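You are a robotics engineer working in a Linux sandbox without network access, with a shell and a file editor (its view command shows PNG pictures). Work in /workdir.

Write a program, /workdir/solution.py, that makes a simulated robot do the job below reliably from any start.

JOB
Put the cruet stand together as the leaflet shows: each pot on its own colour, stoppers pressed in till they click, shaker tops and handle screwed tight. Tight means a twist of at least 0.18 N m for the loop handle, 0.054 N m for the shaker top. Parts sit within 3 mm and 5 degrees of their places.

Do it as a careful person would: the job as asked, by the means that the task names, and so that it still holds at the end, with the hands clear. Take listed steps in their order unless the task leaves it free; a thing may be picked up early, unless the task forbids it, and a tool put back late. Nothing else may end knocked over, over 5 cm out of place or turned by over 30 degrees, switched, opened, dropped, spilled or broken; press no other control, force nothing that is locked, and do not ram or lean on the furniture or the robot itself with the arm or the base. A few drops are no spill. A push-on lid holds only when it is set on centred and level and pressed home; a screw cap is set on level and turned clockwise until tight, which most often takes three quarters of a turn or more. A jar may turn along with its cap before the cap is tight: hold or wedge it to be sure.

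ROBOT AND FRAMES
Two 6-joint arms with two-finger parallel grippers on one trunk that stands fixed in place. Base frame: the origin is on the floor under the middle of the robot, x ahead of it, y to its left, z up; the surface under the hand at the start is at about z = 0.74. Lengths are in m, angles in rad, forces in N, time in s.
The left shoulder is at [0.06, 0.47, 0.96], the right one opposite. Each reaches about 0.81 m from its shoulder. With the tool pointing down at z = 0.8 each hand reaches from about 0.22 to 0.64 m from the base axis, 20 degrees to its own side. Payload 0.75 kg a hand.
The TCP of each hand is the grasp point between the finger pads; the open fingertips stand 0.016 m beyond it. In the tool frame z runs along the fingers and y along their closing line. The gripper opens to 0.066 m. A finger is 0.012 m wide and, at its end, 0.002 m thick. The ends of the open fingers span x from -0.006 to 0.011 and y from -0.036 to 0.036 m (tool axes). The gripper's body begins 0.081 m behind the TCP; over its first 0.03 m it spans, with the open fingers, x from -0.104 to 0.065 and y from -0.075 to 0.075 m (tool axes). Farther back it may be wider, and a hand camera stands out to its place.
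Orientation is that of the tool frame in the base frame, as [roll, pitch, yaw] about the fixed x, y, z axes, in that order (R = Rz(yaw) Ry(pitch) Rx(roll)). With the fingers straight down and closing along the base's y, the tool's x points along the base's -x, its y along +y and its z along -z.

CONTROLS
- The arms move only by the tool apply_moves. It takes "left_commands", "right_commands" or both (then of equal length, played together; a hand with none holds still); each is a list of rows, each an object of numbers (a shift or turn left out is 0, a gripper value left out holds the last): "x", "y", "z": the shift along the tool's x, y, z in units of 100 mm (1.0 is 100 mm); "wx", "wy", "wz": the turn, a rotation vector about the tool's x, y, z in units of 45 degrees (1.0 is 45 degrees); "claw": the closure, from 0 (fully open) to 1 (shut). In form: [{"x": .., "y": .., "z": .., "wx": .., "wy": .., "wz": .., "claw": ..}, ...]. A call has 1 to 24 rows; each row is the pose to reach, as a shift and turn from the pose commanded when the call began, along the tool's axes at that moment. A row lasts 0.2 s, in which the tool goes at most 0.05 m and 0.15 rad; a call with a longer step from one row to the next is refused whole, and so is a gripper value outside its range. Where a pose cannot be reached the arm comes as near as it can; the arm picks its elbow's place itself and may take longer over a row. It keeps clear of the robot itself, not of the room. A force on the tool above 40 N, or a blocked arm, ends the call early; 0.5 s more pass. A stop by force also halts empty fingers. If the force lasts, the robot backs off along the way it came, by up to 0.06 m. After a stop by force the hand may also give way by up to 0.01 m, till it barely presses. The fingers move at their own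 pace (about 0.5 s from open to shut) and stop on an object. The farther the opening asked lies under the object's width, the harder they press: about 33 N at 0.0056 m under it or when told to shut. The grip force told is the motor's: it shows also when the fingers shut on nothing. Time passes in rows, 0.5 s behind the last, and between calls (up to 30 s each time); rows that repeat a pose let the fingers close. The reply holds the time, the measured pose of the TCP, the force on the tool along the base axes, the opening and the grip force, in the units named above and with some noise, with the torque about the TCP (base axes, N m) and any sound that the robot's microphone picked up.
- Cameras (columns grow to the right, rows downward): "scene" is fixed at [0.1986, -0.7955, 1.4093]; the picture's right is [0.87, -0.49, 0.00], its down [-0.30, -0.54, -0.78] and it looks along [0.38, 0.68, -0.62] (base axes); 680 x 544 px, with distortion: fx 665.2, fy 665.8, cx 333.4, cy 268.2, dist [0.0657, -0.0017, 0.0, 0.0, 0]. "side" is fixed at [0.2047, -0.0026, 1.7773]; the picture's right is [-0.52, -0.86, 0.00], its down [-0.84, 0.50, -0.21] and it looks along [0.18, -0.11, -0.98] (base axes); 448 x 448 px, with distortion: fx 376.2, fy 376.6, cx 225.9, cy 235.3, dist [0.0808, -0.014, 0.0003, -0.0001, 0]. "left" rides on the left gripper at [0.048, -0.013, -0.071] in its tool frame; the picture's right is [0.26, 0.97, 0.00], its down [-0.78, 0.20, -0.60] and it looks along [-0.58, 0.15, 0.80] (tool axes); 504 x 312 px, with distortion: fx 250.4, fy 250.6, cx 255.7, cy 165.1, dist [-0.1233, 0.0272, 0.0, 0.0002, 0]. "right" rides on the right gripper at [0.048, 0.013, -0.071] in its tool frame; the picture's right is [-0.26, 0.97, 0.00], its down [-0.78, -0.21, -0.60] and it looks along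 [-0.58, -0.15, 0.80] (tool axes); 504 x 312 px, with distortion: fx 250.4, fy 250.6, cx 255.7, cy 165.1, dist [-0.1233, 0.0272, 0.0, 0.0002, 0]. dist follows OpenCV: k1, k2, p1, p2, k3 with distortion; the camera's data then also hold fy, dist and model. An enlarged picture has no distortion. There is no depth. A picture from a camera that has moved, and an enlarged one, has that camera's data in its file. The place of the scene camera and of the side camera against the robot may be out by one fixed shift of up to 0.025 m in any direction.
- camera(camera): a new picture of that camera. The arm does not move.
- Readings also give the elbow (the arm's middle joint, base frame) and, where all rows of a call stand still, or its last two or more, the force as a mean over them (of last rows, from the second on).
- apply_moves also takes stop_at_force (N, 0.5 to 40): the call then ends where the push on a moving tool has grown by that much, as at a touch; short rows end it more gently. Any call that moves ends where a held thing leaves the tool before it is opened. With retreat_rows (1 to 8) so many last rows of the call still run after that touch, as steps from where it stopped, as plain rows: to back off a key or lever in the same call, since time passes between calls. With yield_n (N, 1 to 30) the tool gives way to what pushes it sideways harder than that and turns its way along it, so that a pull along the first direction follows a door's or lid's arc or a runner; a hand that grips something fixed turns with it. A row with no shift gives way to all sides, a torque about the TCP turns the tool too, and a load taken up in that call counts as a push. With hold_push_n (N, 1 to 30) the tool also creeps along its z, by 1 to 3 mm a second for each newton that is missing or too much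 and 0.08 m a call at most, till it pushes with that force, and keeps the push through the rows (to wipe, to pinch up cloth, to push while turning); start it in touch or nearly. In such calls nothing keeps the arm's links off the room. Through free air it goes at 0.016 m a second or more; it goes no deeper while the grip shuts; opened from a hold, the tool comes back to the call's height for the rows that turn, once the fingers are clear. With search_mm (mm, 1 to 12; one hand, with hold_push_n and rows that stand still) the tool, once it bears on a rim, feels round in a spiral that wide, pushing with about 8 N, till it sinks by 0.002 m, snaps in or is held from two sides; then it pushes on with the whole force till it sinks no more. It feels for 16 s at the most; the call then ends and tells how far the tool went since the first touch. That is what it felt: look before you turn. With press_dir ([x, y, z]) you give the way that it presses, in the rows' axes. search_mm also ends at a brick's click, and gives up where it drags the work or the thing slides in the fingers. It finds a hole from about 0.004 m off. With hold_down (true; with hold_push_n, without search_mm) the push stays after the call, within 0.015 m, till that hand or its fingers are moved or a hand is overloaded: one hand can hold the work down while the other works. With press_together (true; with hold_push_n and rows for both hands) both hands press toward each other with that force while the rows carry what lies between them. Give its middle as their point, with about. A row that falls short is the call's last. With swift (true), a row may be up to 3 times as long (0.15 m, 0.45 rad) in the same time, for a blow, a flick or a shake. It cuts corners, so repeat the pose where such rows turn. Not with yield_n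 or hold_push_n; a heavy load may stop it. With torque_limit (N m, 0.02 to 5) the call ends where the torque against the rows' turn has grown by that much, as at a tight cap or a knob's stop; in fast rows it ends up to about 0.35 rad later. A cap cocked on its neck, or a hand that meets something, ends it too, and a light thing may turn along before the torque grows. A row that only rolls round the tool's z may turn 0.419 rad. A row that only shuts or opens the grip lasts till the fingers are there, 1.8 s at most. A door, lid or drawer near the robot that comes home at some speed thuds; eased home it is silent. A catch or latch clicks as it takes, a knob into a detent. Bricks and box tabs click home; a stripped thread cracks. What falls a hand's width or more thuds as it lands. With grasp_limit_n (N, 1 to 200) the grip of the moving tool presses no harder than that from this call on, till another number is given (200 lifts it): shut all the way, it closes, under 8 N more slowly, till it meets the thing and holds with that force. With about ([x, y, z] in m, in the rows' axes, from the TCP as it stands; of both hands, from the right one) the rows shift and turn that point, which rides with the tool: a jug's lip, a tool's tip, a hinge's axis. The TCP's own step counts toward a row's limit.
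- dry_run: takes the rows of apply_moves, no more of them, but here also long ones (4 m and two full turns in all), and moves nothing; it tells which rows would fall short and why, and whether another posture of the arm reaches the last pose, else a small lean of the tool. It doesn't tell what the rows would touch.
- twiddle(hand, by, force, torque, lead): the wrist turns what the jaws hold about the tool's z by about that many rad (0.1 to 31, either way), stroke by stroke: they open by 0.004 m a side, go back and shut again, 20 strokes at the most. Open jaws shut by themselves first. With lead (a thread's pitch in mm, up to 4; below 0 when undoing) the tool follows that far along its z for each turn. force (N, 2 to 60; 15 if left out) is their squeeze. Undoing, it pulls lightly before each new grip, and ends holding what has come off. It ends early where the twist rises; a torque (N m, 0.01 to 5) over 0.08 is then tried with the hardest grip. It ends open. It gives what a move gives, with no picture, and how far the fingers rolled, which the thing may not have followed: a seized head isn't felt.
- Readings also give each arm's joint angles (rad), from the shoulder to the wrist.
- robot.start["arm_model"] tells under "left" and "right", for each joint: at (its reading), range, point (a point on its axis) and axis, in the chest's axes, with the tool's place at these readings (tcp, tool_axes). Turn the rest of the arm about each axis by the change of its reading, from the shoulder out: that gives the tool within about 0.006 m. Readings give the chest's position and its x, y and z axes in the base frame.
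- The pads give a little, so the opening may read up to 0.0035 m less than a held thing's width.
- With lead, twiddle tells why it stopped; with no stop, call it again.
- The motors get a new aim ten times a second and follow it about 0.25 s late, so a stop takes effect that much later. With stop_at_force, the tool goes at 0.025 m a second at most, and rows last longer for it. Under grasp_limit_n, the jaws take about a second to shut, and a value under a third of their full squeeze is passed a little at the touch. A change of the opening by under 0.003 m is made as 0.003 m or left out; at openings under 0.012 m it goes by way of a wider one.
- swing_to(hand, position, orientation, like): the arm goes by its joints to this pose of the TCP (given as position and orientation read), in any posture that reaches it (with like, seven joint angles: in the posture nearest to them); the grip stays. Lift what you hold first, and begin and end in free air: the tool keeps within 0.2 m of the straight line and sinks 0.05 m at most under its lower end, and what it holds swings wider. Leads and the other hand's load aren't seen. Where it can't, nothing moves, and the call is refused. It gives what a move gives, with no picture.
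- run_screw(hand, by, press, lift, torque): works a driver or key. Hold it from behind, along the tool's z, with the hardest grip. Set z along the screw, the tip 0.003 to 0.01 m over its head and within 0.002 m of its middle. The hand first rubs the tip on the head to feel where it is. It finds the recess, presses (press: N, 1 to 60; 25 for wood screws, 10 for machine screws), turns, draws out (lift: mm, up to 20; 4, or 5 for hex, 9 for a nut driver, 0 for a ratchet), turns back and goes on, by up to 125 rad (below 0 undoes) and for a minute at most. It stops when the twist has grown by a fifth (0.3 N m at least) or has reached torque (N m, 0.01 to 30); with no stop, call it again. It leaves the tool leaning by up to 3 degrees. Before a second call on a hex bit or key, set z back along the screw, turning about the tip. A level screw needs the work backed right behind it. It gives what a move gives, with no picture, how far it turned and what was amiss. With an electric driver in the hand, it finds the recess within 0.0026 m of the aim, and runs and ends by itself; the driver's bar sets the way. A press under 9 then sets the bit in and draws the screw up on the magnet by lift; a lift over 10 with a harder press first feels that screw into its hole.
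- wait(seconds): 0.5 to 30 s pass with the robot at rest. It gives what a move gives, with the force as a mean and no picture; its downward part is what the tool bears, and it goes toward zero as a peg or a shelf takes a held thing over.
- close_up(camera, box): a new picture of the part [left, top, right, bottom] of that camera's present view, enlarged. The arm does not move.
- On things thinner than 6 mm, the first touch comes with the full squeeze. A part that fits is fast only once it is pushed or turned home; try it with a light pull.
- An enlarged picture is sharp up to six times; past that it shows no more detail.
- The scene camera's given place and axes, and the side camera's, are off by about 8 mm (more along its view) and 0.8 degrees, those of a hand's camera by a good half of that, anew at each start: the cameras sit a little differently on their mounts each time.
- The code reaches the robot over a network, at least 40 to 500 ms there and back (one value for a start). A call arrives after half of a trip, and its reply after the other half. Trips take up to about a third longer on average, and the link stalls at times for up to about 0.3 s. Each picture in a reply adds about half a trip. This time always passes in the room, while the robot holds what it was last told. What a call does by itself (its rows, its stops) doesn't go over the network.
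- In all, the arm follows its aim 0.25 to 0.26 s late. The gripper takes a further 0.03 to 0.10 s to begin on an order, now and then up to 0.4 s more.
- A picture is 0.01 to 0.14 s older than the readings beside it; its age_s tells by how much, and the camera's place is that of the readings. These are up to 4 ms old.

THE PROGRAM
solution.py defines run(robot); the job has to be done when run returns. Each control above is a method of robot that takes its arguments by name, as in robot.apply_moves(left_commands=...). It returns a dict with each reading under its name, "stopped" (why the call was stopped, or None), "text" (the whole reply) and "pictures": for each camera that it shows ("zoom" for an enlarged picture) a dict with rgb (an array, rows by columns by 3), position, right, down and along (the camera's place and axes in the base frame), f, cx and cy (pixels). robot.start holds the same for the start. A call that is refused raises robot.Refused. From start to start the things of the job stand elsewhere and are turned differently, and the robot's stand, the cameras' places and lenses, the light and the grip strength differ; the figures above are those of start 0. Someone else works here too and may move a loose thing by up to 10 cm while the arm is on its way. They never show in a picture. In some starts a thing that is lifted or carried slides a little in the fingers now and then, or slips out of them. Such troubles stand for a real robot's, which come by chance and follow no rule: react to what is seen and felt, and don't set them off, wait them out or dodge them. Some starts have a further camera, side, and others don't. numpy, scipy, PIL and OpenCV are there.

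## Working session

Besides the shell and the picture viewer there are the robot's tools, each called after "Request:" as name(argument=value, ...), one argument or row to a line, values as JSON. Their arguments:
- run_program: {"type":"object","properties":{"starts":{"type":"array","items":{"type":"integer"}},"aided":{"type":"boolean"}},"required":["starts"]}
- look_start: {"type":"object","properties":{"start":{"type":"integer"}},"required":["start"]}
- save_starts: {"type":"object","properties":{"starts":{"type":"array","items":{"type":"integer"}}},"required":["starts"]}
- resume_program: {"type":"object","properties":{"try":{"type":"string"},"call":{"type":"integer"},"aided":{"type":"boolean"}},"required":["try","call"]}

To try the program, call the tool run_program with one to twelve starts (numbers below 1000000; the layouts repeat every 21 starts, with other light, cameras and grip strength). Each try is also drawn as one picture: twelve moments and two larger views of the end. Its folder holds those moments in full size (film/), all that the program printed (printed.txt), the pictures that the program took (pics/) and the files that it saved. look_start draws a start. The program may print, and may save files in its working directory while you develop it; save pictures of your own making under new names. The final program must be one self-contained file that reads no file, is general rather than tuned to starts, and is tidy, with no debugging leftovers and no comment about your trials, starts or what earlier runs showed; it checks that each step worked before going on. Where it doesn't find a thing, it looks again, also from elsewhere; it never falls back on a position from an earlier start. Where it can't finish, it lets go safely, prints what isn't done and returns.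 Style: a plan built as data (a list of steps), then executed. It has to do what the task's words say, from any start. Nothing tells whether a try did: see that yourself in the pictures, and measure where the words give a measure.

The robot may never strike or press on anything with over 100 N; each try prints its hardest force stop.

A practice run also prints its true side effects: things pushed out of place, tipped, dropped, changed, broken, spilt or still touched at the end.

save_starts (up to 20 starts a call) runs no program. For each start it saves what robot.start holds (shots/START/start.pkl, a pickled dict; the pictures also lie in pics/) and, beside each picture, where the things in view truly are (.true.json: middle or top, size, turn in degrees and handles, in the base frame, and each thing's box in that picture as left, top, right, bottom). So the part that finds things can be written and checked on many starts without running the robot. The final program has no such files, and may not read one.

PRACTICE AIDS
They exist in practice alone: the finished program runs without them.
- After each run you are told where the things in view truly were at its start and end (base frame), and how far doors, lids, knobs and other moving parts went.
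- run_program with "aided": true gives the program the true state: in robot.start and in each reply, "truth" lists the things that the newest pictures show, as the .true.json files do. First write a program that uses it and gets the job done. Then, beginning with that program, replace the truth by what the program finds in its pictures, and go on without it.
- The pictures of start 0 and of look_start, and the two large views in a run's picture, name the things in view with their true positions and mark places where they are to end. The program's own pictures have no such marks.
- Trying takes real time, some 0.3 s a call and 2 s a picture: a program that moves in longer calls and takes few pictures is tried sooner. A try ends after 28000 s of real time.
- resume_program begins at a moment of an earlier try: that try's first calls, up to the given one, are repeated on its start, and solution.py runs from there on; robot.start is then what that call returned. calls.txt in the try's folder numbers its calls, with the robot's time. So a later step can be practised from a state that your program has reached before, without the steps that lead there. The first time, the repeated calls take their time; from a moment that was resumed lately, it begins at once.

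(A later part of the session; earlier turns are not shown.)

```bash
cd /workdir && cat src/g_hands.py
```

```text
from f_scout import *

# ------------------------------------------------------------------ handling

# Height at which each kind is gripped and its width there, in mm.
GRIP = {'base': (35, 8), 'collar': (20, 20), 'gallery': (16.5, 21), 'cruet': (100, 22), 'stopper': (25.5, 20),
        'shaker': (47.5, 36), 'top': (9.5, 36), 'crock': (47.5, 36), 'liner': (50, 36), 'lid': (20.5, 14),
        'handle': (80, 13)}
# Height, width, roll and tilts of further grips, good enough to get a thing out of a tight or a far spot.
ACROSS, REACHING = [tilt for tilt in range(-130, 131, 10) if abs(tilt) >= 50], (-70, -60, -50, 50, 60, 70)
ENDWISE = {kind: [(length / 2, length, roll, [90]) for roll in (90, -90)]
           for kind, length in dict(collar=30, stopper=35, crock=52, liner=51, top=20, lid=27).items()}
MAKESHIFTS = {'base': [], 'gallery': [(*GRIP['gallery'], 0, REACHING)], 'top': [(*GRIP['top'], 0, ACROSS)],
              'collar': [(25, 20, 0, REACHING), (12, 20, 0, ACROSS)],
              'cruet': [(*GRIP['cruet'], 0, REACHING), (60, 42, 0, ACROSS), (25, 42, 0, ACROSS)],
              'stopper': [(*GRIP['stopper'], 0, ACROSS), (13, 21, 0, ACROSS)],
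              'shaker': [(57, 28.6, 0, REACHING), (35, 36, 0, ACROSS), (12, 36, 0, ACROSS)],
              'crock': [(*GRIP['crock'], 0, REACHING), (30, 36, 0, ACROSS), (10, 36, 0, ACROSS)],
              'liner': [(*GRIP['liner'], 0, REACHING), (28, 28.2, 0, ACROSS), (10, 28.2, 0, ACROSS)],
              'lid': [(*GRIP['lid'], 0, REACHING), (7.6, 36.2, 0, range(-170, 181, 10))],
              'handle': [(*GRIP['handle'], 0, ACROSS), (55, 15, 0, ACROSS), (LOOP_HEIGHT, 50, 0, ACROSS)]}
# Sideways offsets at which a part is offered to its place, in rounds of four with a fresh look before each.
PROBES = np.vstack([[(0, 0, 0)] + [around(i, radius) for i in range(first, 6, 2)]
                    for radius in (2.2, 3.5) for first in (0, 1)]) * MM
FINGERTIPS = 0.016
# The support from which a fit is taken without trying others.
GOOD = 0.72
Grasp = collections.namedtuple('Grasp', 'arm tool point width')


def grip_point(thing):
    return GRIP[thing.kind][0] * MM * EZ


def seen(thing, support):
    """Whether a fit can be believed; the outline of a small thing more easily finds some edges by chance."""
    return support > (0.3 if thing.shape.radius > 0.06 else 0.42)


class Grasps:
    """The tool poses in which a kind can be gripped, in its own frame, by way and by azimuth round its axis."""

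    def __init__(self, kind):
        ways = [(*GRIP[kind], 0, tilt, depth, True) for tilt in range(-170, 181, 10) for depth in (7, 3.5)]
        ways += [(*grip, tilt, depth, False) for *grip, tilts in MAKESHIFTS[kind] + ENDWISE.get(kind, [])
                 for tilt in tilts for depth in (5, 0.5)]
        heights, widths, rolls, tilts, depths, final = (np.array(column) for column in zip(*ways))
        self.points, self.widths = heights[:, None] * MM * EZ, widths * MM
        self.tools = (tool_pose(self.points[:, None], AZIMUTHS, tilts[:, None] * DEG, rolls[:, None] * DEG)
                      @ pose((-1.2 * MM, 0, -FINGERTIPS) + depths[:, None, None] * MM * EZ))
        self.usable = np.array([room(carry(tools, hand_skin(width + 2 * MM)[0]), 0, SHAPES[kind].solids, 2 * MM)
                                for tools, width in zip(self.tools, self.widths)]) > -0.5 * MM
        # Grips that are shallow, slanted, or leave the camera looking along the table, are less exact.
        grazing = np.clip((np.abs(tilts + 35) - 40) / 25, 0, 1.7)
        self.awkward = ((7 - depths) / 4 + (tilts / 70) ** 2 + grazing ** 2 + ~final)[:, None]
        # With the camera underneath, it cannot see the place that the part is to go to.
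        self.unfit = np.where(final, (tilts > 35) * (25 if kind == 'handle' else 6), np.inf)[:, None]


GRASPS = {kind: Grasps(kind) for kind in GRIP}


def skew(tools):
    """What it costs that the fingers do not shut on a level line; infinite where they are far off it or point up."""
    slope = np.abs(tools[..., 2, 1])
    return np.where((tools[..., 2, 2] < 0.05) & (slope < 0.62), (slope > 0.2) * (5 + 10 * slope ** 2), np.inf)


def cheapest(cost):
    return np.unravel_index(cost.argmin(), cost.shape)


def apart(A, B, shape):
    """How far any part of the shape moves between two poses."""
    return np.linalg.norm(carry(A, shape.core) - carry(B, shape.core), axis=-1).max()


def settled(T, shape):
    """T, or the pose at rest on the table if that is as good as the same."""
    flat = level(T, shape)
    return flat if apart(flat, T, shape) < 2.5 * MM else T


def pillar(place, radius):
    return rod((*(1000 * place[:2]), 0), (*(1000 * place[:2]), 1000), 1000 * radius)


def toward(T, other, distance):
    return pose(distance * unit((other - T)[:3, 3])) @ T


class Hands(Scout):
    """Picking things up and putting them down."""

    def handling(self, thing, T, opening, rise=0.03, without=()):
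        """What it costs each arm to have its fingers round the thing at T, by way and azimuth."""
        grasps = GRASPS[thing.kind]
        tools, space = T @ grasps.tools, self.space(thing, *without)
        cost = np.full((2,) + grasps.usable.shape, np.inf)
        for width in set(grasps.widths):
            usable = grasps.usable & np.isfinite(skew(tools)) & (grasps.widths == width)[:, None]
            for k, arm in enumerate(self.arms):
                cost[k][usable] = burden(arm, tools[usable], width + opening, space, rise)
        return cost + skew(tools)

    def choose(self, thing, cost):
        grasps, (side, way, azimuth) = GRASPS[thing.kind], cheapest(cost)
        thing.stuck = np.isinf(cost.min())
        if thing.stuck:
            raise Trouble('no hand can take the %s and move it as it has to be moved' % thing.name)
        return Grasp(self.arms[side], grasps.tools[way, azimuth], grasps.points[way], grasps.widths[way])

    def stops(self, thing, near, keep_out=()):
        """For each way that the thing can rest, poses on free parts of the table, the nearest ones first."""
        rests = sorted(thing.shape.rests(), key=lambda rest: abs(lean(rest) - lean(thing.pose)))
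        if thing.kind == 'lid' and lean(thing.pose) > 1.3:
            # Let go on its rim at one of these angles, the lid falls back upright.
            rests += [thing.shape.leaning(angle * DEG) for angle in (40, 60)]
        for rest in [rest for rest in rests if lies(rest) or thing.kind not in LYING]:
            x, y, _ = np.abs(carry(rest, thing.shape.points)).T
            radius = y.max() if lies(rest) else np.hypot(x, y).max()
            turns = np.arange(8) * np.pi / 4 if lies(rest) else np.array([heading(thing.pose[:3, 0])])
            places, chosen = self.table(radius), []
            frames = pose(places[:, None], turns[:, None] * EZ)
            posts = carry(frames, block(np.linspace(-1e3, 1e3, 4) * (x.max() - radius), (0,), (5, 25)))
            free = room(posts, radius, np.vstack([self.solids(thing), *keep_out]), radius + 0.05)
            free[outside(self.field, posts).max(-1) > -radius] = 0
            cost = np.where(free.max(1) > 0.012, np.linalg.norm(places - near, axis=1) - 3 * free.max(1), np.inf)
            while len(chosen) < 8 and np.isfinite(cost).any():
                chosen.append(cost.argmin())
                cost[np.linalg.norm(places - places[chosen[-1]], axis=1) < 0.055] = np.inf
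            yield frames[chosen][free[chosen] > 0.012] @ rest

    def plan(self, thing, goal, keep_out=()):
        """The first leg of the cheapest way to the goal: its grasp, and the stop on the table, if any.

        With no goal, the thing only has to get out of the way."""
        grasps = GRASPS[thing.kind]

        def leg(picks, puts, keyed=False):
            return picks + (puts if keyed else puts.min(2, keepdims=True)) + grasps.awkward

        start = self.handling(thing, thing.pose, 0.008)
        if goal is None:
            end, best, near = np.zeros(start.shape), start + np.inf, thing.middle
        else:
            end = self.handling(thing, goal, 0.006, thing.entry + 0.02) + grasps.unfit
            near = (0.38, 0.3 * goal[1, 3], TABLE)
            best = np.minimum(leg(start, end) + 1.5 * (thing.kind == 'gallery'), leg(start, end, True))
        log('plan', thing.name, 'direct %.1f' % best.min(), 'pick %.1f put %.1f' % (start.min(), end.min()))
        stop = None
        if best.min() > 6.5 and np.isfinite(start).any() and np.isfinite(end).any():
            for stops in self.stops(thing, near, keep_out):
                for T in stops:
                    there = self.handling(thing, T, 0.012)
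                    onward = min(leg(there, end).min(), 20 + 5 * lean(T))
                    cost = leg(start, there, thing.kind == 'handle') + 3.5 + onward
                    if cost.min() < best.min():
                        best, stop = cost, T
                if best.min() < 15:
                    break
            log('  staged %.1f' % best.min(), stop is not None and stop[:3, 3])
        return self.choose(thing, best), stop

    def match(self, view, thing, poses, doubt, reach):
        """The thing's best fit in a picture, within reach of one of these poses; the first one is the likeliest."""
        others, fits = self.others(view.arm, thing), []
        for shape in guises(thing):
            for T in [poses[0]] + [T for _, T in slide(view, shape, poses, doubt, reach, others)[:4 + len(poses) // 4]]:
                rough = Fit(view, shape, T, doubt, others, reach=2.5 * MM)
                fits.append(Fit(view, shape, rough.pose, doubt, others, T, MM))
                fits[-1].shape = shape  # dev
        fullest = max(fit.share for fit in fits) + 0.01
        return max(fits, key=lambda fit: fit.support * (fit.share / fullest) ** 0.5)

    def measure(self, arm, thing, shifts, turns, farthest=0.018):
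        """Fit a thing in a close picture, looking farther afield if it is not just where it should be."""
        view, middle, T = self.photo(arm, thing.skin, 0.01), pose(thing.middle), thing.pose
        doubt = leeway(T, middle, shifts, turns)
        fit = self.match(view, thing, [T], doubt, min(6 * MM, farthest))
        if fit.support < GOOD:
            yaws = np.zeros(1) if thing.shape.round and not lies(T) else np.arange(-18, 19, 3) * DEG
            far = self.match(view, thing, [T, *(middle @ spin(EZ, yaws) @ np.linalg.inv(middle) @ T)], doubt, farthest)
            log('    far %.2f after %.2f' % (far.support, fit.support))
            if far.support > fit.support + 0.08:
                fit = far
        fit.pose, fit.support = self.vetted([view], thing, fit.pose, fit.support)
        self.note(view, thing, fit.pose, fit.shape, prior=T, how='measure', sup=fit.support, share=fit.share, args=(shifts, turns))  # dev
        log('measure', thing.name, 'sup %.2f share %.2f' % (fit.support, fit.share), 'P' * fit.shape.shiny, (carry(fit.pose, thing.shape.middle[None])[0] - thing.middle) * 1e3, gap_between(thing.pose, fit.pose)[3:] / DEG)
        return fit

    def review(self, arm, point, *skip):
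        """Make sure that the loose things in sight round this point are still where they were."""
        view = self.wide(arm)
        seen = []  # dev
        for thing in self.standing(*skip):
            if not thing.fitted and np.linalg.norm(thing.middle - point) < 0.13 + thing.shape.radius:
                doubt = leeway(thing.pose, pose(thing.middle), (3, 3, 1), (1, 1, 3))
                if view.clear(view.project(thing.skin)).mean() > 0.6:
                    fit = self.match(view, thing, [thing.pose], doubt, 5 * MM)
                    seen.append('%s %.2f/%.1f' % (thing.name, fit.support, fit.share))  # dev
                    if fit.share > 0.6 and fit.support < 0.17:
                        self.note(view, thing, fit.pose, fit.shape); log('review', *seen)  # dev
                        raise Lost(thing)
        log('review', *seen)

    def backed_off(self, arm, tool):
        """The tool drawn back along its fingers, or more steeply where something stands behind it."""
        ways = np.array([length * unit(steep * EZ - tool[:3, 2]) for steep, length in
                         ((0, 0.06), (0, 0.042), (0.5, 0.06), (0.5, 0.042), (0, 0.025), (2, 0.06), (9, 0.03))])
        tools = pose(ways[:, None] * np.array([0.2, 0.4, 0.7, 1])[:, None]) @ tool
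        skin, keep = hand_skin(arm.gap)
        clearance = room(carry(tools, skin), keep, self.solids()).min(1)
        clearance -= 0.1 * (room(carry(tools[:, -1], skin), keep, ROBOT) < 0)
        clearance -= 0.1 * (ease(arm.solve(tools[:, -1])) < -0.03)
        return tools[(clearance >= min(-MM, clearance.max())).argmax(), -1]

    def take(self, thing, grasp):
        """Look at the thing from close by and shut the fingers on it; returns whether that grasp was still open."""
        def opening():
            gaps = grasp.width + np.array([16, 12, 8]) * MM
            costs = np.array([burden(arm, (thing.pose @ grasp.tool)[None], gap, self.space(thing))[0] for gap in gaps])
            return gaps[(costs + (0, 0.5, 1.2)).argmin()] if np.isfinite(costs).any() else None

        arm, lying, expected = grasp.arm, lies(thing.pose), thing.pose
        self.attempt = expected @ grasp.tool
        self.make_way(arm)
        arm.jaws(opening() or grasp.width + 0.008)
        self.go(arm, arm.solve(self.backed_off(arm, self.attempt)))
        fit = self.measure(arm, thing, (3, 3, 1 if lying else 0.7), (2, 2, 6) if lying else (0.3, 0.3, 2))
        if not seen(thing, fit.support):
            raise Lost(thing)
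        thing.pose = settled(fit.pose, thing.shape)
        self.review(arm, thing.middle, thing)
        gap, tool = opening(), thing.pose @ grasp.tool @ pose(-arm.pads)
        if gap is None or apart(expected, thing.pose, thing.shape) > 0.012:
            log('  grasp closed')
            return False
        if abs(gap - arm.gap) > 3 * MM:
            arm.jaws(gap)
        near = toward(tool, self.backed_off(arm, tool), 0.016)
        arm.line(near)
        miss = arm.settle(near, 0.01 * EZ, 2 * MM, 2)
        if np.linalg.norm(miss) < 7 * MM:
            arm.line(tool, step=0.01)
            miss = (tool - arm.tool)[:3, 3]
        if np.linalg.norm(miss) < 8 * MM:
            miss = arm.settle(tool, 0.01 * EZ, 1.2 * MM, 2)
        if np.linalg.norm(miss * (1, 1, 0.75)) > 4 * MM:
            log('miss', miss * 1e3, arm.force)
            arm.line(self.backed_off(arm, arm.tool))
            raise Trouble('the fingers do not get round the %s' % thing.name)
        arm.jaws(0)
        hold = np.linalg.inv(arm.tool) @ thing.pose
        point = carry(hold, grasp.point[None])[0]
        log('take', thing.name, arm.side, 'miss', miss * 1e3, 'gap %.1f of %.0f' % (arm.gap * 1e3, gap * 1e3), 'at', point * 1e3, 'tilt %.0f' % (180 - lean(grasp.tool) / DEG), 'q', (arm.q / DEG).round(), arm.force)
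        if not -4.5 * MM < arm.gap - grasp.width < 2 * MM:
            arm.jaws(gap)
            arm.line(self.backed_off(arm, arm.tool))
            raise Lost(thing)
        # The pads centre the thing between them and lay its axis along their faces, or square to them.
        axis = hold[:3, 2]
        laid = unit(axis * ((1, 0, 1) if abs(axis[1]) < 0.7 else EY))
        arm.pinch = point * (1, 0, 1) + arm.pads
        arm.hold = pose(arm.pinch, np.cross(axis, laid)) @ pose(-point) @ hold
        arm.load, arm.grasp, arm.source = thing, grasp, thing.pose
        return True

    def in_hand(self, arm):
        """See how the held thing sits between the fingers; it may have slid or swung."""
        thing = arm.load
        view = self.photo(arm, carry(arm.tool @ arm.hold, thing.shape.skin), 8 * MM)
        T, pinch = view.tool @ arm.hold, view.tool @ pose(arm.pinch)
        doubt = leeway(T, pinch, (1.5, 1.2, 1.5), (0.8, 2, 0.8)) + leeway(T, T, 0, (0, 0, 3))
        fit = self.match(view, thing, [T], doubt, 4 * MM)
        log('in_hand', thing.name, 'sup %.2f share %.2f' % (fit.support, fit.share), (fit.pose - T)[:3, 3] * 1e3, gap_between(T, fit.pose)[3:] / DEG)
        if fit.support < GOOD:
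            swings = pinch @ spin(EY, np.arange(-32, 33, 4) * DEG) @ np.linalg.inv(pinch) @ T
            shifts = pose(np.array([0, 4, 8, 12])[:, None, None] * MM * unit(pinch[:3, 3] - view.eye))
            slid = self.match(view, thing, [T, *(shifts @ swings).reshape(-1, 4, 4)], doubt, 0.014)
            log('    slid', 'sup %.2f share %.2f' % (slid.support, slid.share), (slid.pose - T)[:3, 3] * 1e3, gap_between(T, slid.pose)[3:] / DEG)
            if slid.support > fit.support + 0.06:
                fit = slid
        self.note(view, thing, fit.pose, fit.shape, prior=T, how='in_hand', sup=fit.support, share=fit.share)  # dev
        if seen(thing, fit.support):
            expected, found = (np.linalg.inv(view.frame) @ [T, fit.pose] @ np.linalg.inv(T) @ pinch)[:, :3, 3]
            if fit.support > 0.6:
                arm.biases.append((carry(arm.mount, found[None])[0, 1], arm.bias[1] + expected[2] - found[2]))
            arm.hold = arm.mount @ np.linalg.inv(view.frame) @ self.vetted([view], thing, fit.pose, fit.support)[0]
            log('    bias', arm.side, arm.bias * 1e3)
        thing.pose = view.tool @ arm.hold

    def turned(self, arm, seat, entry=0):
        """The seat, turned about its own axis as suits the way the thing is held; None where no turn does."""
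        thing = arm.load
        angles = AZIMUTHS[::18] if thing.kind == 'handle' and lies(seat) else AZIMUTHS
        seats = seat @ spin(EZ, angles)
        tools = raised(seats @ np.linalg.inv(arm.hold), (3 + self.failures) * MM)
        cost = burden(arm, tools, arm.grasp.width + 0.006, self.space(), entry + 0.02, 1)
        cost += np.minimum(skew(tools), 30)
        if thing.kind == 'gallery':
            cost += 1.5 * (angles > 0) + 0.3 * np.abs(wrap(angles))
        return seats[cost.argmin()] if np.isfinite(cost).any() else None

    def go_over(self, arm, tool):
        qs = arm.solve(raised(tool, np.array([0.05, 0.035, 0.02])))
        self.go(arm, qs[np.append(ease(qs[:-1]) > -0.05, True).argmax()])

    def hover(self, arm, seat, entry=0):
        """Bring the held thing over the seat and look at it; returns the turn with which it is to be set down."""
        for _ in range(3):
            hold, T = arm.hold, self.turned(arm, seat, entry)
            if T is None:
                raise Trouble('the %s cannot be set down the way it is held' % arm.load.name)
            self.attempt = T @ np.linalg.inv(hold)
            self.go_over(arm, raised(self.attempt, entry))
            self.in_hand(arm)
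            if apart(hold, arm.hold, arm.load.shape) < 5 * MM:
                break
        return np.linalg.inv(seat) @ T

    def set_down(self, arm, stop):
        thing = arm.load
        stop = stop @ self.hover(arm, stop)
        goal = stop @ np.linalg.inv(arm.hold)
        arm.line(raised(goal, 0.007))
        arm.line(raised(goal, -0.003), step=0.004)
        T = arm.tool @ arm.hold
        fit = self.let_go(arm, level(T, thing.shape) if thing.kind == 'lid' else raised(T, (stop - T)[2, 3]))
        if not seen(thing, fit.support):
            raise Lost(thing)
        thing.pose = settled(fit.pose, thing.shape)

    def let_go(self, arm, T):
        """Open the fingers on the thing at T, draw back, and fit it where it has stayed."""
        thing, arm.load = arm.load, None
        thing.pose = T
        arm.relax()
        arm.jaws(arm.grasp.width + 0.008)
        back = self.backed_off(arm, arm.tool)
        arm.line(toward(arm.tool, back, 0.012), step=0.006)
        arm.line(back)
        return self.measure(arm, thing, (3, 3, 1.5), (2, 2, 6))

    def fetch(self, thing, goal, keep_out=()):
        """Get the thing into a hand that can bring it to goal, by way of the table if need be."""
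        for _ in range(6):
            grasp, stop = self.plan(thing, goal, keep_out)
            if self.take(thing, grasp):
                grasp.arm.lift(0.02, 0.01)
                if stop is not None:
                    self.set_down(grasp.arm, stop)
                if stop is None or goal is None:
                    return grasp.arm
        raise Trouble('the %s cannot be brought to its place' % thing.name)

    def make_room(self, thing, keep_out=()):
        """Move neighbours away for as long as they keep every hand from the thing."""
        def cost(*without):
            return self.handling(thing, thing.pose, 0.008, without=without).min()

        for _ in range(3):
            near = [other for other in self.standing(thing) if other.host and not (other.fitted or other.stuck)
                    and np.linalg.norm(other.middle - thing.middle) < 0.13 + other.shape.radius]
            if np.isfinite(cost()) or np.isinf(cost(*near)):
                return
            other = min(near, key=lambda other: (cost(other), np.linalg.norm(other.middle - thing.middle)))
            log('make room for', thing.name, other.name)
            self.fetch(other, None, [*keep_out, pillar(thing.middle, 0.07)])

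    def put_away(self, arm):
        """Set the held thing back where it was taken from, or else on a free part of the table."""
        thing = arm.load
        thing.pose = arm.source
        back = [arm.source] if thing.middle[2] < TABLE + thing.shape.middle[2] + 0.01 else []
        stops = back + [stop for stops in self.stops(thing, arm.source[:3, 3]) for stop in stops]
        for lift in (0, 0.008, 0.02):
            for stop in stops:
                if self.turned(arm, raised(stop, lift)) is not None:
                    return self.set_down(arm, raised(stop, lift))
        raise Trouble('there is no place to put the %s down' % thing.name)

    def peephole(self, arm, landmark, points, enough):
        """The least step aside after which neither the held thing nor anything else hides too many of the points."""
        load, others = arm.load.shape, self.others(None, landmark)
        rings = (20, 0), (20, 25), (40, 0), (40, 25), (60, 10), (60, -45)
        steps = np.array([(0, 0, 0)] + [around(i, radius) + up * EZ for i in range(6) for radius, up in rings]) * MM
        tools, merits = pose(steps) @ arm.tool, -4 * np.linalg.norm(steps, axis=1)
        free = np.isfinite(burden(arm, tools, arm.gap, self.space(), 0))
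        free &= room(carry(tools @ arm.hold, load.skin), 0, self.solids()) > 0.01
        for k in np.flatnonzero(free | ~steps.any(1)):
            lens = View(arm.first_picture, arm, arm.solve(tools[k]) - arm.offset)
            shown = lens.shows(points) & lens.unhidden(points, others + [(load, tools[k] @ arm.hold)])
            merits[k] += 0.8 * min(1, shown.mean() / enough)
        log('peephole', steps[merits.argmax()] * 1e3, '%.2f from %.2f' % (merits.max(), merits[0]))
        return steps[merits.argmax()]

    def sight(self, arm, guide):
        """Take a fresh look at what the held thing is to go onto, if this hand's camera can get it in view."""
        stand = self.things['gallery'] if self.things['gallery'].fitted else self.base
        if guide.kind in ('base', 'gallery'):
            landmark, points, enough, farthest = stand, stand.skin, 0.33, 0.018
        else:
            mouth = guide.skin[:, 2] > guide.skin[:, 2].max() - 0.008
            landmark, points, enough, farthest = guide, guide.skin[mouth], 0.8, 0.006
        start, step = arm.q, self.peephole(arm, landmark, points, enough)
        if step.any():
            self.go(arm, arm.solve(pose(step) @ arm.tool))
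        fit = self.measure(arm, landmark, (1.5, 1.5, 0.7), (0.3, 0.3, 2) if landmark is stand else 1, farthest)
        if fit.share > 0.2:
            if fit.support < 0.42 or lean(fit.pose) > 1:
                raise Lost(landmark)
            T = plumb(fit.pose, grip_point(landmark), landmark.pose[2, 3])
            if landmark is stand:
                self.shift_stand(pose((T - self.base.pose)[:3, 3] * (1, 1, 0)) @ self.base.pose)
            landmark.pose = T
        if step.any():
            self.go(arm, start)

    def insert(self, arm):
        """Lower the held thing into its place, feeling for the way in; returns its seat and how far it is above."""
        thing, bite, entered = arm.load, min(arm.load.entry, 0.008), False
        for count, probe in enumerate(PROBES):
            if entered or count % 4 == 0:
                turn = self.hover(arm, thing.seat, thing.entry)
                self.sight(arm, thing.guide)
            aim, foot = pose(probe) @ thing.mouth @ turn @ np.linalg.inv(arm.hold), arm.hold[:3, 3]
            arm.line(raised(aim, 0.012))
            arm.settle(raised(aim, 0.01), foot, 1.5 * MM, 2)
            arm.lift((aim - arm.tool)[2, 3] + 0.004, 0.004)
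            arm.settle(raised(aim, 0.003), foot, 1 * MM, 5)
            aim = raised(arm.tool, (aim - arm.tool)[2, 3])
            log('probe', probe * 1e3, 'from', (arm.tool @ arm.hold - thing.mouth)[:3, 3] * 1e3)
            entered = self.lower(arm, raised(aim, -bite), 0.4 * bite, (3,)) < max(0.6 * bite, 2.2 * MM)
            # A top that has caught its thread would draw the shaker out with it, so it is never lifted again.
            entered |= thing.kind == 'top'
            log('  at', (arm.tool @ arm.hold - thing.mouth)[:3, 3] * 1e3, arm.force)
            if entered:
                shift = (thing.seat - (thing.mouth + arm.tool @ arm.hold) / 2)[:3, 3] * (1, 1, 0)
                left = self.lower(arm, pose(shift) @ raised(aim, -thing.entry), 2.5 * MM, (8, 11, 14))
                log('  down', (arm.tool @ arm.hold - thing.seat)[:3, 3] * 1e3, arm.force)
                if left < 0.008 or thing.kind == 'top':
                    return thing.seat @ turn, left
            arm.relax()
            arm.line(raised(aim, 0.006), step=0.008)
        raise Lost(thing.guide)

    def lower(self, arm, goal, within, pushes):
        """Go down to goal, never aiming far below the tool, and push it home; returns how far it stays above."""
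        left = (arm.tool - goal)[2, 3]
        while left > 0.012:
            stopped = arm.line(raised(goal, left - 0.011), step=0.008, pressed=True)
            before, left = left, (arm.tool - goal)[2, 3]
            if stopped or before - left < 2.5 * MM:
                return left
        arm.line(raised(goal, -1.5 * MM), step=0.004, pressed=True)
        for newtons in pushes:
            if within < (arm.tool - goal)[2, 3] < 0.009:
                arm.press(goal, newtons)
                log('    push', newtons, (arm.tool - goal)[:3, 3] * 1e3, arm.force)
        return (arm.tool - goal)[2, 3]
```

```bash
cd /workdir && cat src/h_job.py
```

```text
from g_hands import *

# ------------------------------------------------------------------- the job

POTS = ('oil cruet', 'vinegar cruet', 'sauce cruet', 'salt shaker', 'pepper shaker', 'crock')
# What each part sits on, what guides it in, the height of its foot there and the length of its way in, in mm.
SEATS = {'collar': ('base', 'base', 12, 62), 'gallery': ('base', 'base', 42, 32),
         **{name: ('base', 'gallery', 12, 37.5) for name in POTS},
         **{sort + ' stopper': (sort + ' cruet', sort + ' cruet', 98, 10) for sort in ('oil', 'vinegar', 'sauce')},
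         'first top': ('salt shaker', 'salt shaker', 58, 3), 'second top': ('pepper shaker', 'pepper shaker', 58, 3),
         'liner': ('crock', 'crock', 10, 42), 'lid': ('liner', 'liner', 44.6, 6.4), 'handle': ('base', 'base', 68, 6)}
# The TCP's height over the part's foot when it is tight and when it is just set on, the shut and the open gap,
# how far the part sinks and in how many turns, the push on it, the twist that is asked for, and over how many
# steps of the wrist that twist has to show.
Thread = collections.namedtuple('Thread', 'heights width gap sink turns push twist steps')
THREADS = {'top': Thread((21 * MM, 17 * MM), 34.5 * MM, 44 * MM, 5.4 * MM, 1.5, 14, 0.054, 7),
           'handle': Thread((147 * MM, 147 * MM), 7 * MM, OPEN, 6 * MM, 4, 6, 0.18, 1)}
WRIST_STEP = 15 * DEG
BASE_RADIUS = 0.0855
TRIES = 7

PLAN = [('find', 'base'), ('station', 'base'),
        ('fit', 'collar'),
        ('fit', 'gallery'), ('align', 'gallery'),
        ('fit', 'oil cruet'), ('fit', 'vinegar cruet'), ('fit', 'sauce cruet'),
        ('fit', 'oil stopper'), ('click', 'oil stopper'),
        ('fit', 'vinegar stopper'), ('click', 'vinegar stopper'),
        ('fit', 'sauce stopper'), ('click', 'sauce stopper'),
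        ('fit', 'salt shaker'), ('fit', 'pepper shaker'),
        ('fit', 'first top'), ('screw', 'first top'), ('fit', 'second top'), ('screw', 'second top'),
        ('fit', 'crock'), ('fit', 'liner'), ('fit', 'lid'),
        ('fit', 'handle'), ('screw', 'handle'),
        ('check', 'lid')]


def lane_gap(start, ends, points):
    """How near the points come to the base's rim as it slides from start to each of the ends."""
    way, points = (ends - start)[:, None, :2], (points - start)[:, :2]
    share = np.clip((points * way).sum(-1) / ((way * way).sum(-1) + 1e-9), 0, 1)
    return np.linalg.norm(points - share[..., None] * way, axis=2).min(1) - BASE_RADIUS


def sits(thing, T, aside=4.5 * MM):
    off = (T - thing.seat)[:3, 3]
    log('sits', thing.name, off * 1e3, '%.1f' % (lean(T) / DEG))
    loose = 1.7 if thing.kind in THREADS else 1
    return np.linalg.norm(off[:2]) < aside and abs(off[2] + 0.5 * MM) < loose * 4 * MM and lean(T) < loose * 4.5 * DEG


class Job(Hands):
    """The steps of the plan. Each one does nothing where its work is done, and raises Trouble where it fails."""

    def __init__(self, robot):
        super().__init__(robot)
        self.surveyed, self.clue = False, None
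        for name, (host, guide, height, entry) in SEATS.items():
            thing = self.things[name]
            well = around(WELLS.index(thing.colour)) if name in POTS else 0
            thing.host, thing.guide = self.things[host], self.things[guide]
            thing.socket, thing.entry = (well + height * EZ) * MM, entry * MM

    def find(self, _):
        """Find the base and all the parts."""
        if not self.surveyed:
            self.survey()
            self.surveyed = True

    def station(self, base):
        """Slide the base to where an upright hand reaches all that has to be screwed."""
        for _ in range(16):
            start = base.pose[:3, 3]
            if self.things['collar'].fitted or self.reach(start[None], [0])[0] > 0.2:
                return
            goal, blockers = self.berth()
            if blockers:
                lane = [pillar(place, BASE_RADIUS + 0.005) for place in np.linspace(start, goal, 10)]
                self.make_room(blockers[0], lane)
                self.fetch(blockers[0], None, lane)
            else:
                self.drag(goal)
        raise Trouble('the base does not come within reach')

    def reach(self, places, turns):
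        """How easily an upright hand gets over the shakers and the handle, with the base at each of the places."""
        points = [self.things[name].socket + 0.11 * EZ for name in ('salt shaker', 'pepper shaker')] + [0.23 * EZ]
        yaws = heading(self.base.pose[:3, 0]) + np.array(turns)
        points = carry(pose(places[:, None], yaws[:, None] * EZ), np.array(points))
        eases = [ease(arm.solve(tool_pose(points, heading(points - arm.shoulder)))) for arm in self.arms]
        return np.max(eases, 0).min((1, 2))

    def berth(self):
        """The best place for the base, and the things that stand in the way there."""
        start, places = self.base.pose[:3, 3], self.table(0.08)
        farther = np.max([np.linalg.norm((places - arm.shoulder)[:, :2], axis=1) for arm in self.arms], 0)
        cost = (3 * np.linalg.norm(places - start, axis=1) + 12 * np.maximum(farther - 0.62, 0)
                + 400 * np.maximum(0.32 - self.reach(places, (-0.4, 0, 0.4)), 0))
        blocked = {}
        for thing in self.standing(self.base):
            gap = lane_gap(start, places, thing.skin)
            blocked[thing] = gap < min(0.012, lane_gap(start, start[None], thing.skin)[0] - MM)
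            bother = {'rest': np.inf, 'gallery': 3, 'handle': 2}.get(thing.kind, 1.2) + 100 * thing.stuck
            cost += np.where(blocked[thing], bother, 0.5 * np.exp(-np.abs(gap) / 0.015))
        if not np.isfinite(cost).any():
            raise Trouble('there is no room for the base')
        best = cost.argmin()
        log('berth', start, places[best], 'cost %.1f' % cost[best], [thing.name for thing in blocked if blocked[thing][best]])
        return places[best], [thing for thing in blocked if blocked[thing][best]]

    def drag(self, goal):
        """Pull the base along the table by its post; it is too heavy to be lifted."""
        base = self.base
        shifts = pose(np.linspace(0, 1, 5)[:, None] * (goal - base.pose[:3, 3]))
        cost = np.max([self.handling(base, shift @ base.pose, 0.012) for shift in shifts], 0)
        grasp = self.choose(base, cost + 3 * GRASPS['base'].awkward)
        log('drag cost %.1f' % cost.min())
        arm = grasp.arm
        if self.take(base, grasp):
            aim = end = pose((goal - base.pose[:3, 3]) * (1, 1, 0) + 3 * MM * EZ) @ arm.tool
            for attempt in range(5):
                stopped = arm.line(aim, step=0.006, pressed=attempt > 0, rest=3)
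                short = (end - arm.tool)[:3, 3] * (1, 1, 0)
                log('  drag', (end - arm.tool)[:3, 3] * 1e3, arm.force, arm.gap * 1e3)
                if stopped or np.linalg.norm(short) < 4 * MM:
                    break
                if np.linalg.norm(short + (aim - end)[:3, 3]) < 0.025:
                    aim = pose(short) @ aim
            self.free_base(arm)

    def free_base(self, arm):
        base, arm.load = self.base, None
        base.pose = level(arm.tool @ arm.hold, base.shape)
        arm.relax()
        arm.jaws(0.024)
        arm.line(self.backed_off(arm, arm.tool))
        self.find_base()

    def fit(self, thing):
        """Put a part into its place, and see that it sits there."""
        if thing.fitted:
            return
        self.make_room(thing)
        arm = self.fetch(thing, thing.seat)
        snaps = arm.snaps
        seat, left = self.insert(arm)
        fit = self.let_go(arm, seat)
        thing.fast = thing.kind == 'stopper' and arm.snaps > snaps
        T = fit.pose if seen(thing, fit.support) else seat
        if not (thing.fast or left < 3.5 * MM and seen(thing, fit.support) and sits(thing, T)):
            T = self.check(thing, 4.5 * MM)
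        thing.pose, thing.fitted = plumb(T, grip_point(thing), seat[2, 3]), True

    def check(self, thing, aside=0.015):
        """See from two sides that a part sits level and all the way down; returns its pose."""
        T, support = self.inspect(thing, (0, 6 * MM))
        if not seen(thing, support):
            raise Lost(thing)
        if not sits(thing, T, aside):
            thing.pose, thing.fitted = T, False
            raise Trouble('the %s does not sit in its place' % thing.name)
        return T

    def align(self, gallery):
        """Turn the gallery on the post till its rings stand over their wells."""
        if any(self.things[name].fitted for name in POTS):
            return
        gallery.pose = self.facing(gallery)
        for _ in range(6):
            angle = gap_between(gallery.pose, gallery.seat)[5]
            log('align', angle / DEG)
            if abs(angle) < 1.5 * DEG:
                return
            start = self.handling(gallery, gallery.pose, 0.012) + 3 * GRASPS['gallery'].awkward
            for share in (1, 0.5, 0.25):
                turns = spin(EZ, np.linspace(0, share * angle, 5)[1:])
                cost = start + np.max([self.handling(gallery, gallery.pose @ turn, 0.006) for turn in turns], 0)
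                if cost.min() < 8:
                    break
            grasp = self.choose(gallery, cost)
            arm, goal = grasp.arm, gallery.pose @ turns[-1]
            if self.take(gallery, grasp):
                angle = gap_between(gallery.pose, goal)[5]
                turns = spin(EZ, np.linspace(0, angle, int(abs(angle) / 0.1) + 2)[1:])
                arm.follow(arm.solve(gallery.pose @ turns @ np.linalg.inv(gallery.pose) @ arm.tool), 0.01)
                fit = self.let_go(arm, gallery.pose @ spin(EZ, gap_between(gallery.pose, arm.tool @ arm.hold)[5]))
                if not seen(gallery, fit.support):
                    raise Lost(gallery)
                gallery.pose = plumb(fit.pose, grip_point(gallery), gallery.seat[2, 3])
        raise Trouble('the gallery does not line up with the wells')

    def click(self, stopper):
        """Press a stopper home with the shut fingertips, harder and harder till it is heard to snap in."""
        if stopper.fast:
            return
        if self.failures:
            stopper.pose = plumb(self.check(stopper), grip_point(stopper), stopper.pose[2, 3])
        tilts = np.arange(-30, 31, 10)[:, None] * DEG
        crown = stopper.pose[:3, 3] + 2 * stopper.shape.middle
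        tools = tool_pose(crown, AZIMUTHS, tilts) @ pose((-2 * MM, 0, -FINGERTIPS))
        cost = np.array([burden(arm, tools, 0, self.space(stopper)) + (tilts / 0.2) ** 2 for arm in self.arms])
        if not np.isfinite(cost).any():
            raise Trouble('no hand gets over the %s' % stopper.name)
        side, way, azimuth = cheapest(cost)
        arm, goal = self.arms[side], tools[way, azimuth]
        self.attempt = goal
        self.make_way(arm)
        arm.jaws(0)
        self.go(arm, arm.solve(raised(goal, 0.025)))
        snaps = arm.snaps
        arm.line(raised(goal, 0.008))
        arm.settle(raised(goal, 0.005), FINGERTIPS * EZ, 1.2 * MM, 2)
        arm.line(raised(goal, -0.002), step=0.004)
        for newtons in range(8, 50, 5):
            stopped = arm.press(goal, newtons)
            log('  press', newtons, gap_between(goal, arm.tool) / np.repeat([MM, DEG], 3), arm.force)
            if arm.snaps > snaps or stopped or np.linalg.norm((goal - arm.tool)[:3, 3]) > 8 * MM:
                break
        arm.relax()
        arm.line(raised(goal, 0.03))
        stopper.fast = arm.snaps > snaps
        if not stopper.fast:
            raise Trouble('the %s has not clicked' % stopper.name)

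    def sweep(self, thing, point):
        """The arm, and the longest run of its joint angles, in which the open hand can turn round the thing."""
        tools, runs = tool_pose(point, np.arange(72) * 5 * DEG), []
        for arm in self.arms:
            qs = arm.solve(tools)
            free = np.isfinite(burden(arm, tools, THREADS[thing.kind].gap + 2 * MM, self.space(thing), 0.015))
            order = qs[:, 5].argsort()
            labels, count = ndimage.label((free & (np.abs(qs[:, 5]) < 2.6))[order])
            runs += [(arm, qs[order][labels == k + 1]) for k in range(count)]
        if not any(len(qs) > 6 for _, qs in runs):
            raise Trouble('no hand has room to turn the %s' % thing.name)
        return max(runs, key=lambda run: len(run[1]) + 10 * min(ease(run[1]).max(), 0.4))

    def screw(self, thing):
        """Turn a part clockwise, stroke by stroke, till the wrist feels the twist and the part is seen to be down."""
        if thing.fast:
            return
        thread = THREADS[thing.kind]
        bottom = thing.seat[2, 3] - thread.sink
        arm, qs = self.sweep(thing, np.append(thing.pose[:2, 3], bottom + thread.heights[0]))
        centre, (low, high) = arm.place(qs[0] * (1, 1, 1, 1, 1, 0)), qs[[0, -1], 5]
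        log('sweep', arm.side, qs[0] / DEG, high / DEG)
        self.make_way(arm)
        arm.jaws(thread.gap)
        self.go_over(arm, arm.place(qs[0]))
        fit = self.measure(arm, thing, (2, 2, 1.5), (1.5, 1.5, 6), 8 * MM)
        if seen(thing, fit.support - 0.08):
            thing.pose = plumb(fit.pose, grip_point(thing), thing.pose[2, 3])
            centre[:2, 3] = thing.pose[:2, 3]
        idle, twists = arm.idle_twist(), []
        for _ in range(int((thread.turns + 3) * 2 * np.pi / min(high - low, np.pi))):
            start, foot = low, thing.pose[2, 3]
            if thing.kind == 'handle':
                start += (heading(centre[:3, 1]) - heading(thing.pose[:3, 0]) - low) % np.pi
            height = foot + np.interp(foot - bottom, (0, thread.sink), thread.heights)
            goal = raised(centre, height - centre[2, 3]) @ spin(EZ, start)
            arm.roll(start - arm.q[5], 0.4)
            if not twists:
                arm.line(raised(goal, 0.018))
                arm.settle(raised(goal, 0.018), 0.01 * EZ, 1.5 * MM, 2)
            arm.line(goal, step=0.008)
            arm.settle(goal, 0.01 * EZ, 1.2 * MM)
            tight = self.stroke(arm, thing, high, idle, twists)
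            foot -= (arm.q[5] - start) / (2 * np.pi) * thread.sink / thread.turns
            thing.pose = pose((*thing.pose[:2, 3], max(foot, bottom)), heading(arm.tool[:3, 1]) * EZ)
            if tight:
                break
        arm.lift(0.03)
        thing.pose = plumb(thing.pose, np.zeros(3), bottom)
        T, support = self.inspect(thing, (0, thread.sink))
        if not seen(thing, support):
            raise Lost(thing)
        proud = (T[2, 3] - bottom) / thread.sink
        thing.fast, thing.fitted = tight and proud < 0.6, proud < 1.15
        thing.pose = plumb(T, grip_point(thing), bottom + np.clip(proud, 0, 1) * thread.sink) if thing.fitted else T
        if not thing.fast:
            raise Trouble('the %s is not screwed tight' % thing.name)

    def stroke(self, arm, thing, end, idle, twists):
        """Grip, bear down and turn the wrist to end; returns whether the part has become tight."""
        thread, goal, tight, push = THREADS[thing.kind], arm.tool, False, 0
        arm.jaws(0)
        gripped = abs(arm.gap - thread.width) < 3.5 * MM
        while gripped and arm.force[2] < thread.push - 2 and push < thread.push + 6:
            push += min(thread.push - arm.force[2], 8)
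            arm.press(goal, push)
        first = len(twists); log('stroke gap %.1f push %.1f' % (arm.gap * 1e3, push), (arm.tool - goal)[:3, 3] * 1e3, arm.force)  # dev
        while gripped and not tight and arm.q[5] < end - 4 * DEG:
            gripped = not arm.roll(min(end - arm.q[5], WRIST_STEP), 0.1)
            twists.append(arm.twist - idle)
            tight = len(twists) >= thread.steps and np.mean(twists[-thread.steps:]) > 1.6 * thread.twist
        log('   idle %.2f' % idle, np.array(twists[first:]), (arm.tool - goal)[:3, 3] * 1e3, arm.force, 'gap %.1f' % (arm.gap * 1e3))
        arm.relax()
        arm.jaws(thread.gap)
        if not gripped:
            arm.lift(0.03)
            raise Lost(thing)
        return tight

    def recover(self, trouble):
        """Get the hands free, and find again what has gone astray."""
        for arm in self.arms:
            arm.relax()
            if arm.load is self.base:
                self.free_base(arm)
            elif arm.load and arm.load.fitted:
                self.let_go(arm, arm.load.pose)
            elif arm.load:
                arm.jaws(0)
                self.put_away(arm)
            else:
                arm.jaws(arm.gap + 0.006)
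        if isinstance(trouble, Lost):
            self.relocate(trouble.thing)

    def relocate(self, thing):
        """Find the stand anew if the thing is part of it; a thing that is not seen there is marked as missing."""
        if thing is self.base or thing.fitted:
            self.find_base()
        if thing.fitted:
            T, support = self.inspect(thing)
            if lean(T) > 1:
                thing.pose, thing.fitted = T, False
                return
            if seen(thing, support):
                thing.pose = plumb(T, grip_point(thing), thing.pose[2, 3])
            if seen(thing, support) or any(other.fitted and other.guide is thing for other in self.standing()):
                return
        if thing is not self.base:
            self.clue = pose(thing.middle, EZ * heading(thing.pose[:3, 0]))
            thing.pose, thing.fitted, thing.fast, thing.strayed = None, False, False, True

    def seek(self, thing):
        """Find a missing thing: in its own place if it was lost near there, or else on the table."""
        placed = thing.host and (thing.host.fitted or thing.host is self.base)
        if placed and np.linalg.norm((thing.seat - self.clue)[:2, 3]) < 0.04:
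            thing.pose, found = pose((thing.seat - self.clue)[:3, 3]) @ self.clue, None
            try:
                T, support = self.inspect(thing, (0, 6 * MM))
                found = T if seen(thing, support - 0.12) else None
            finally:
                thing.pose = found
            if found is not None and sits(thing, T):
                thing.pose, thing.fitted = plumb(T, grip_point(thing), thing.seat[2, 3]), True
        self.search([self.clue[:3, 3]], fallen=True)
        self.widen()

    def carry_out(self, plan):
        """Work through the steps, going over the earlier ones after each trouble; returns what is left, and why."""
        reached, trouble = 0, None
        while self.failures < TRIES:
            try:
                if trouble:
                    self.recover(trouble)
                if self.surveyed and self.missing():
                    self.seek(self.missing()[0])
                for index, (action, name) in enumerate(plan):
                    if index > reached:
                        reached, self.failures, self.shunned = index, 0, []
                        log('==', action, name); self.checkpoint()  # dev
                    getattr(self, action)(self.things[name])
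                return [], None
            except Exception as error:
                log('TROUBLE', repr(error), '' if isinstance(error, Trouble) else __import__('traceback').format_exc())
                print('At "%s %s": %s.' % (*plan[reached], error))
                trouble, self.failures = error, self.failures + 1
                self.shunned.append(self.attempt)
        return plan[reached:], trouble

    def checkpoint(self): pass  # dev

    def withdraw(self):
        """Put down what is held, and bring both hands clear."""
        for action, target in [(self.recover, None)] + [(self.park, arm) for arm in self.arms]:
            try:
                action(target)
            except Exception as error:
                print('While withdrawing:', error)


def run(robot):
    job = Job(robot)
    left, trouble = job.carry_out(PLAN)
    job.withdraw()
    if left:
        print('Stopped, because %s. Not done: %s.' % (trouble, ', '.join('%s %s' % step for step in left)))
    else:
        print('The cruet stand is put together.')
```

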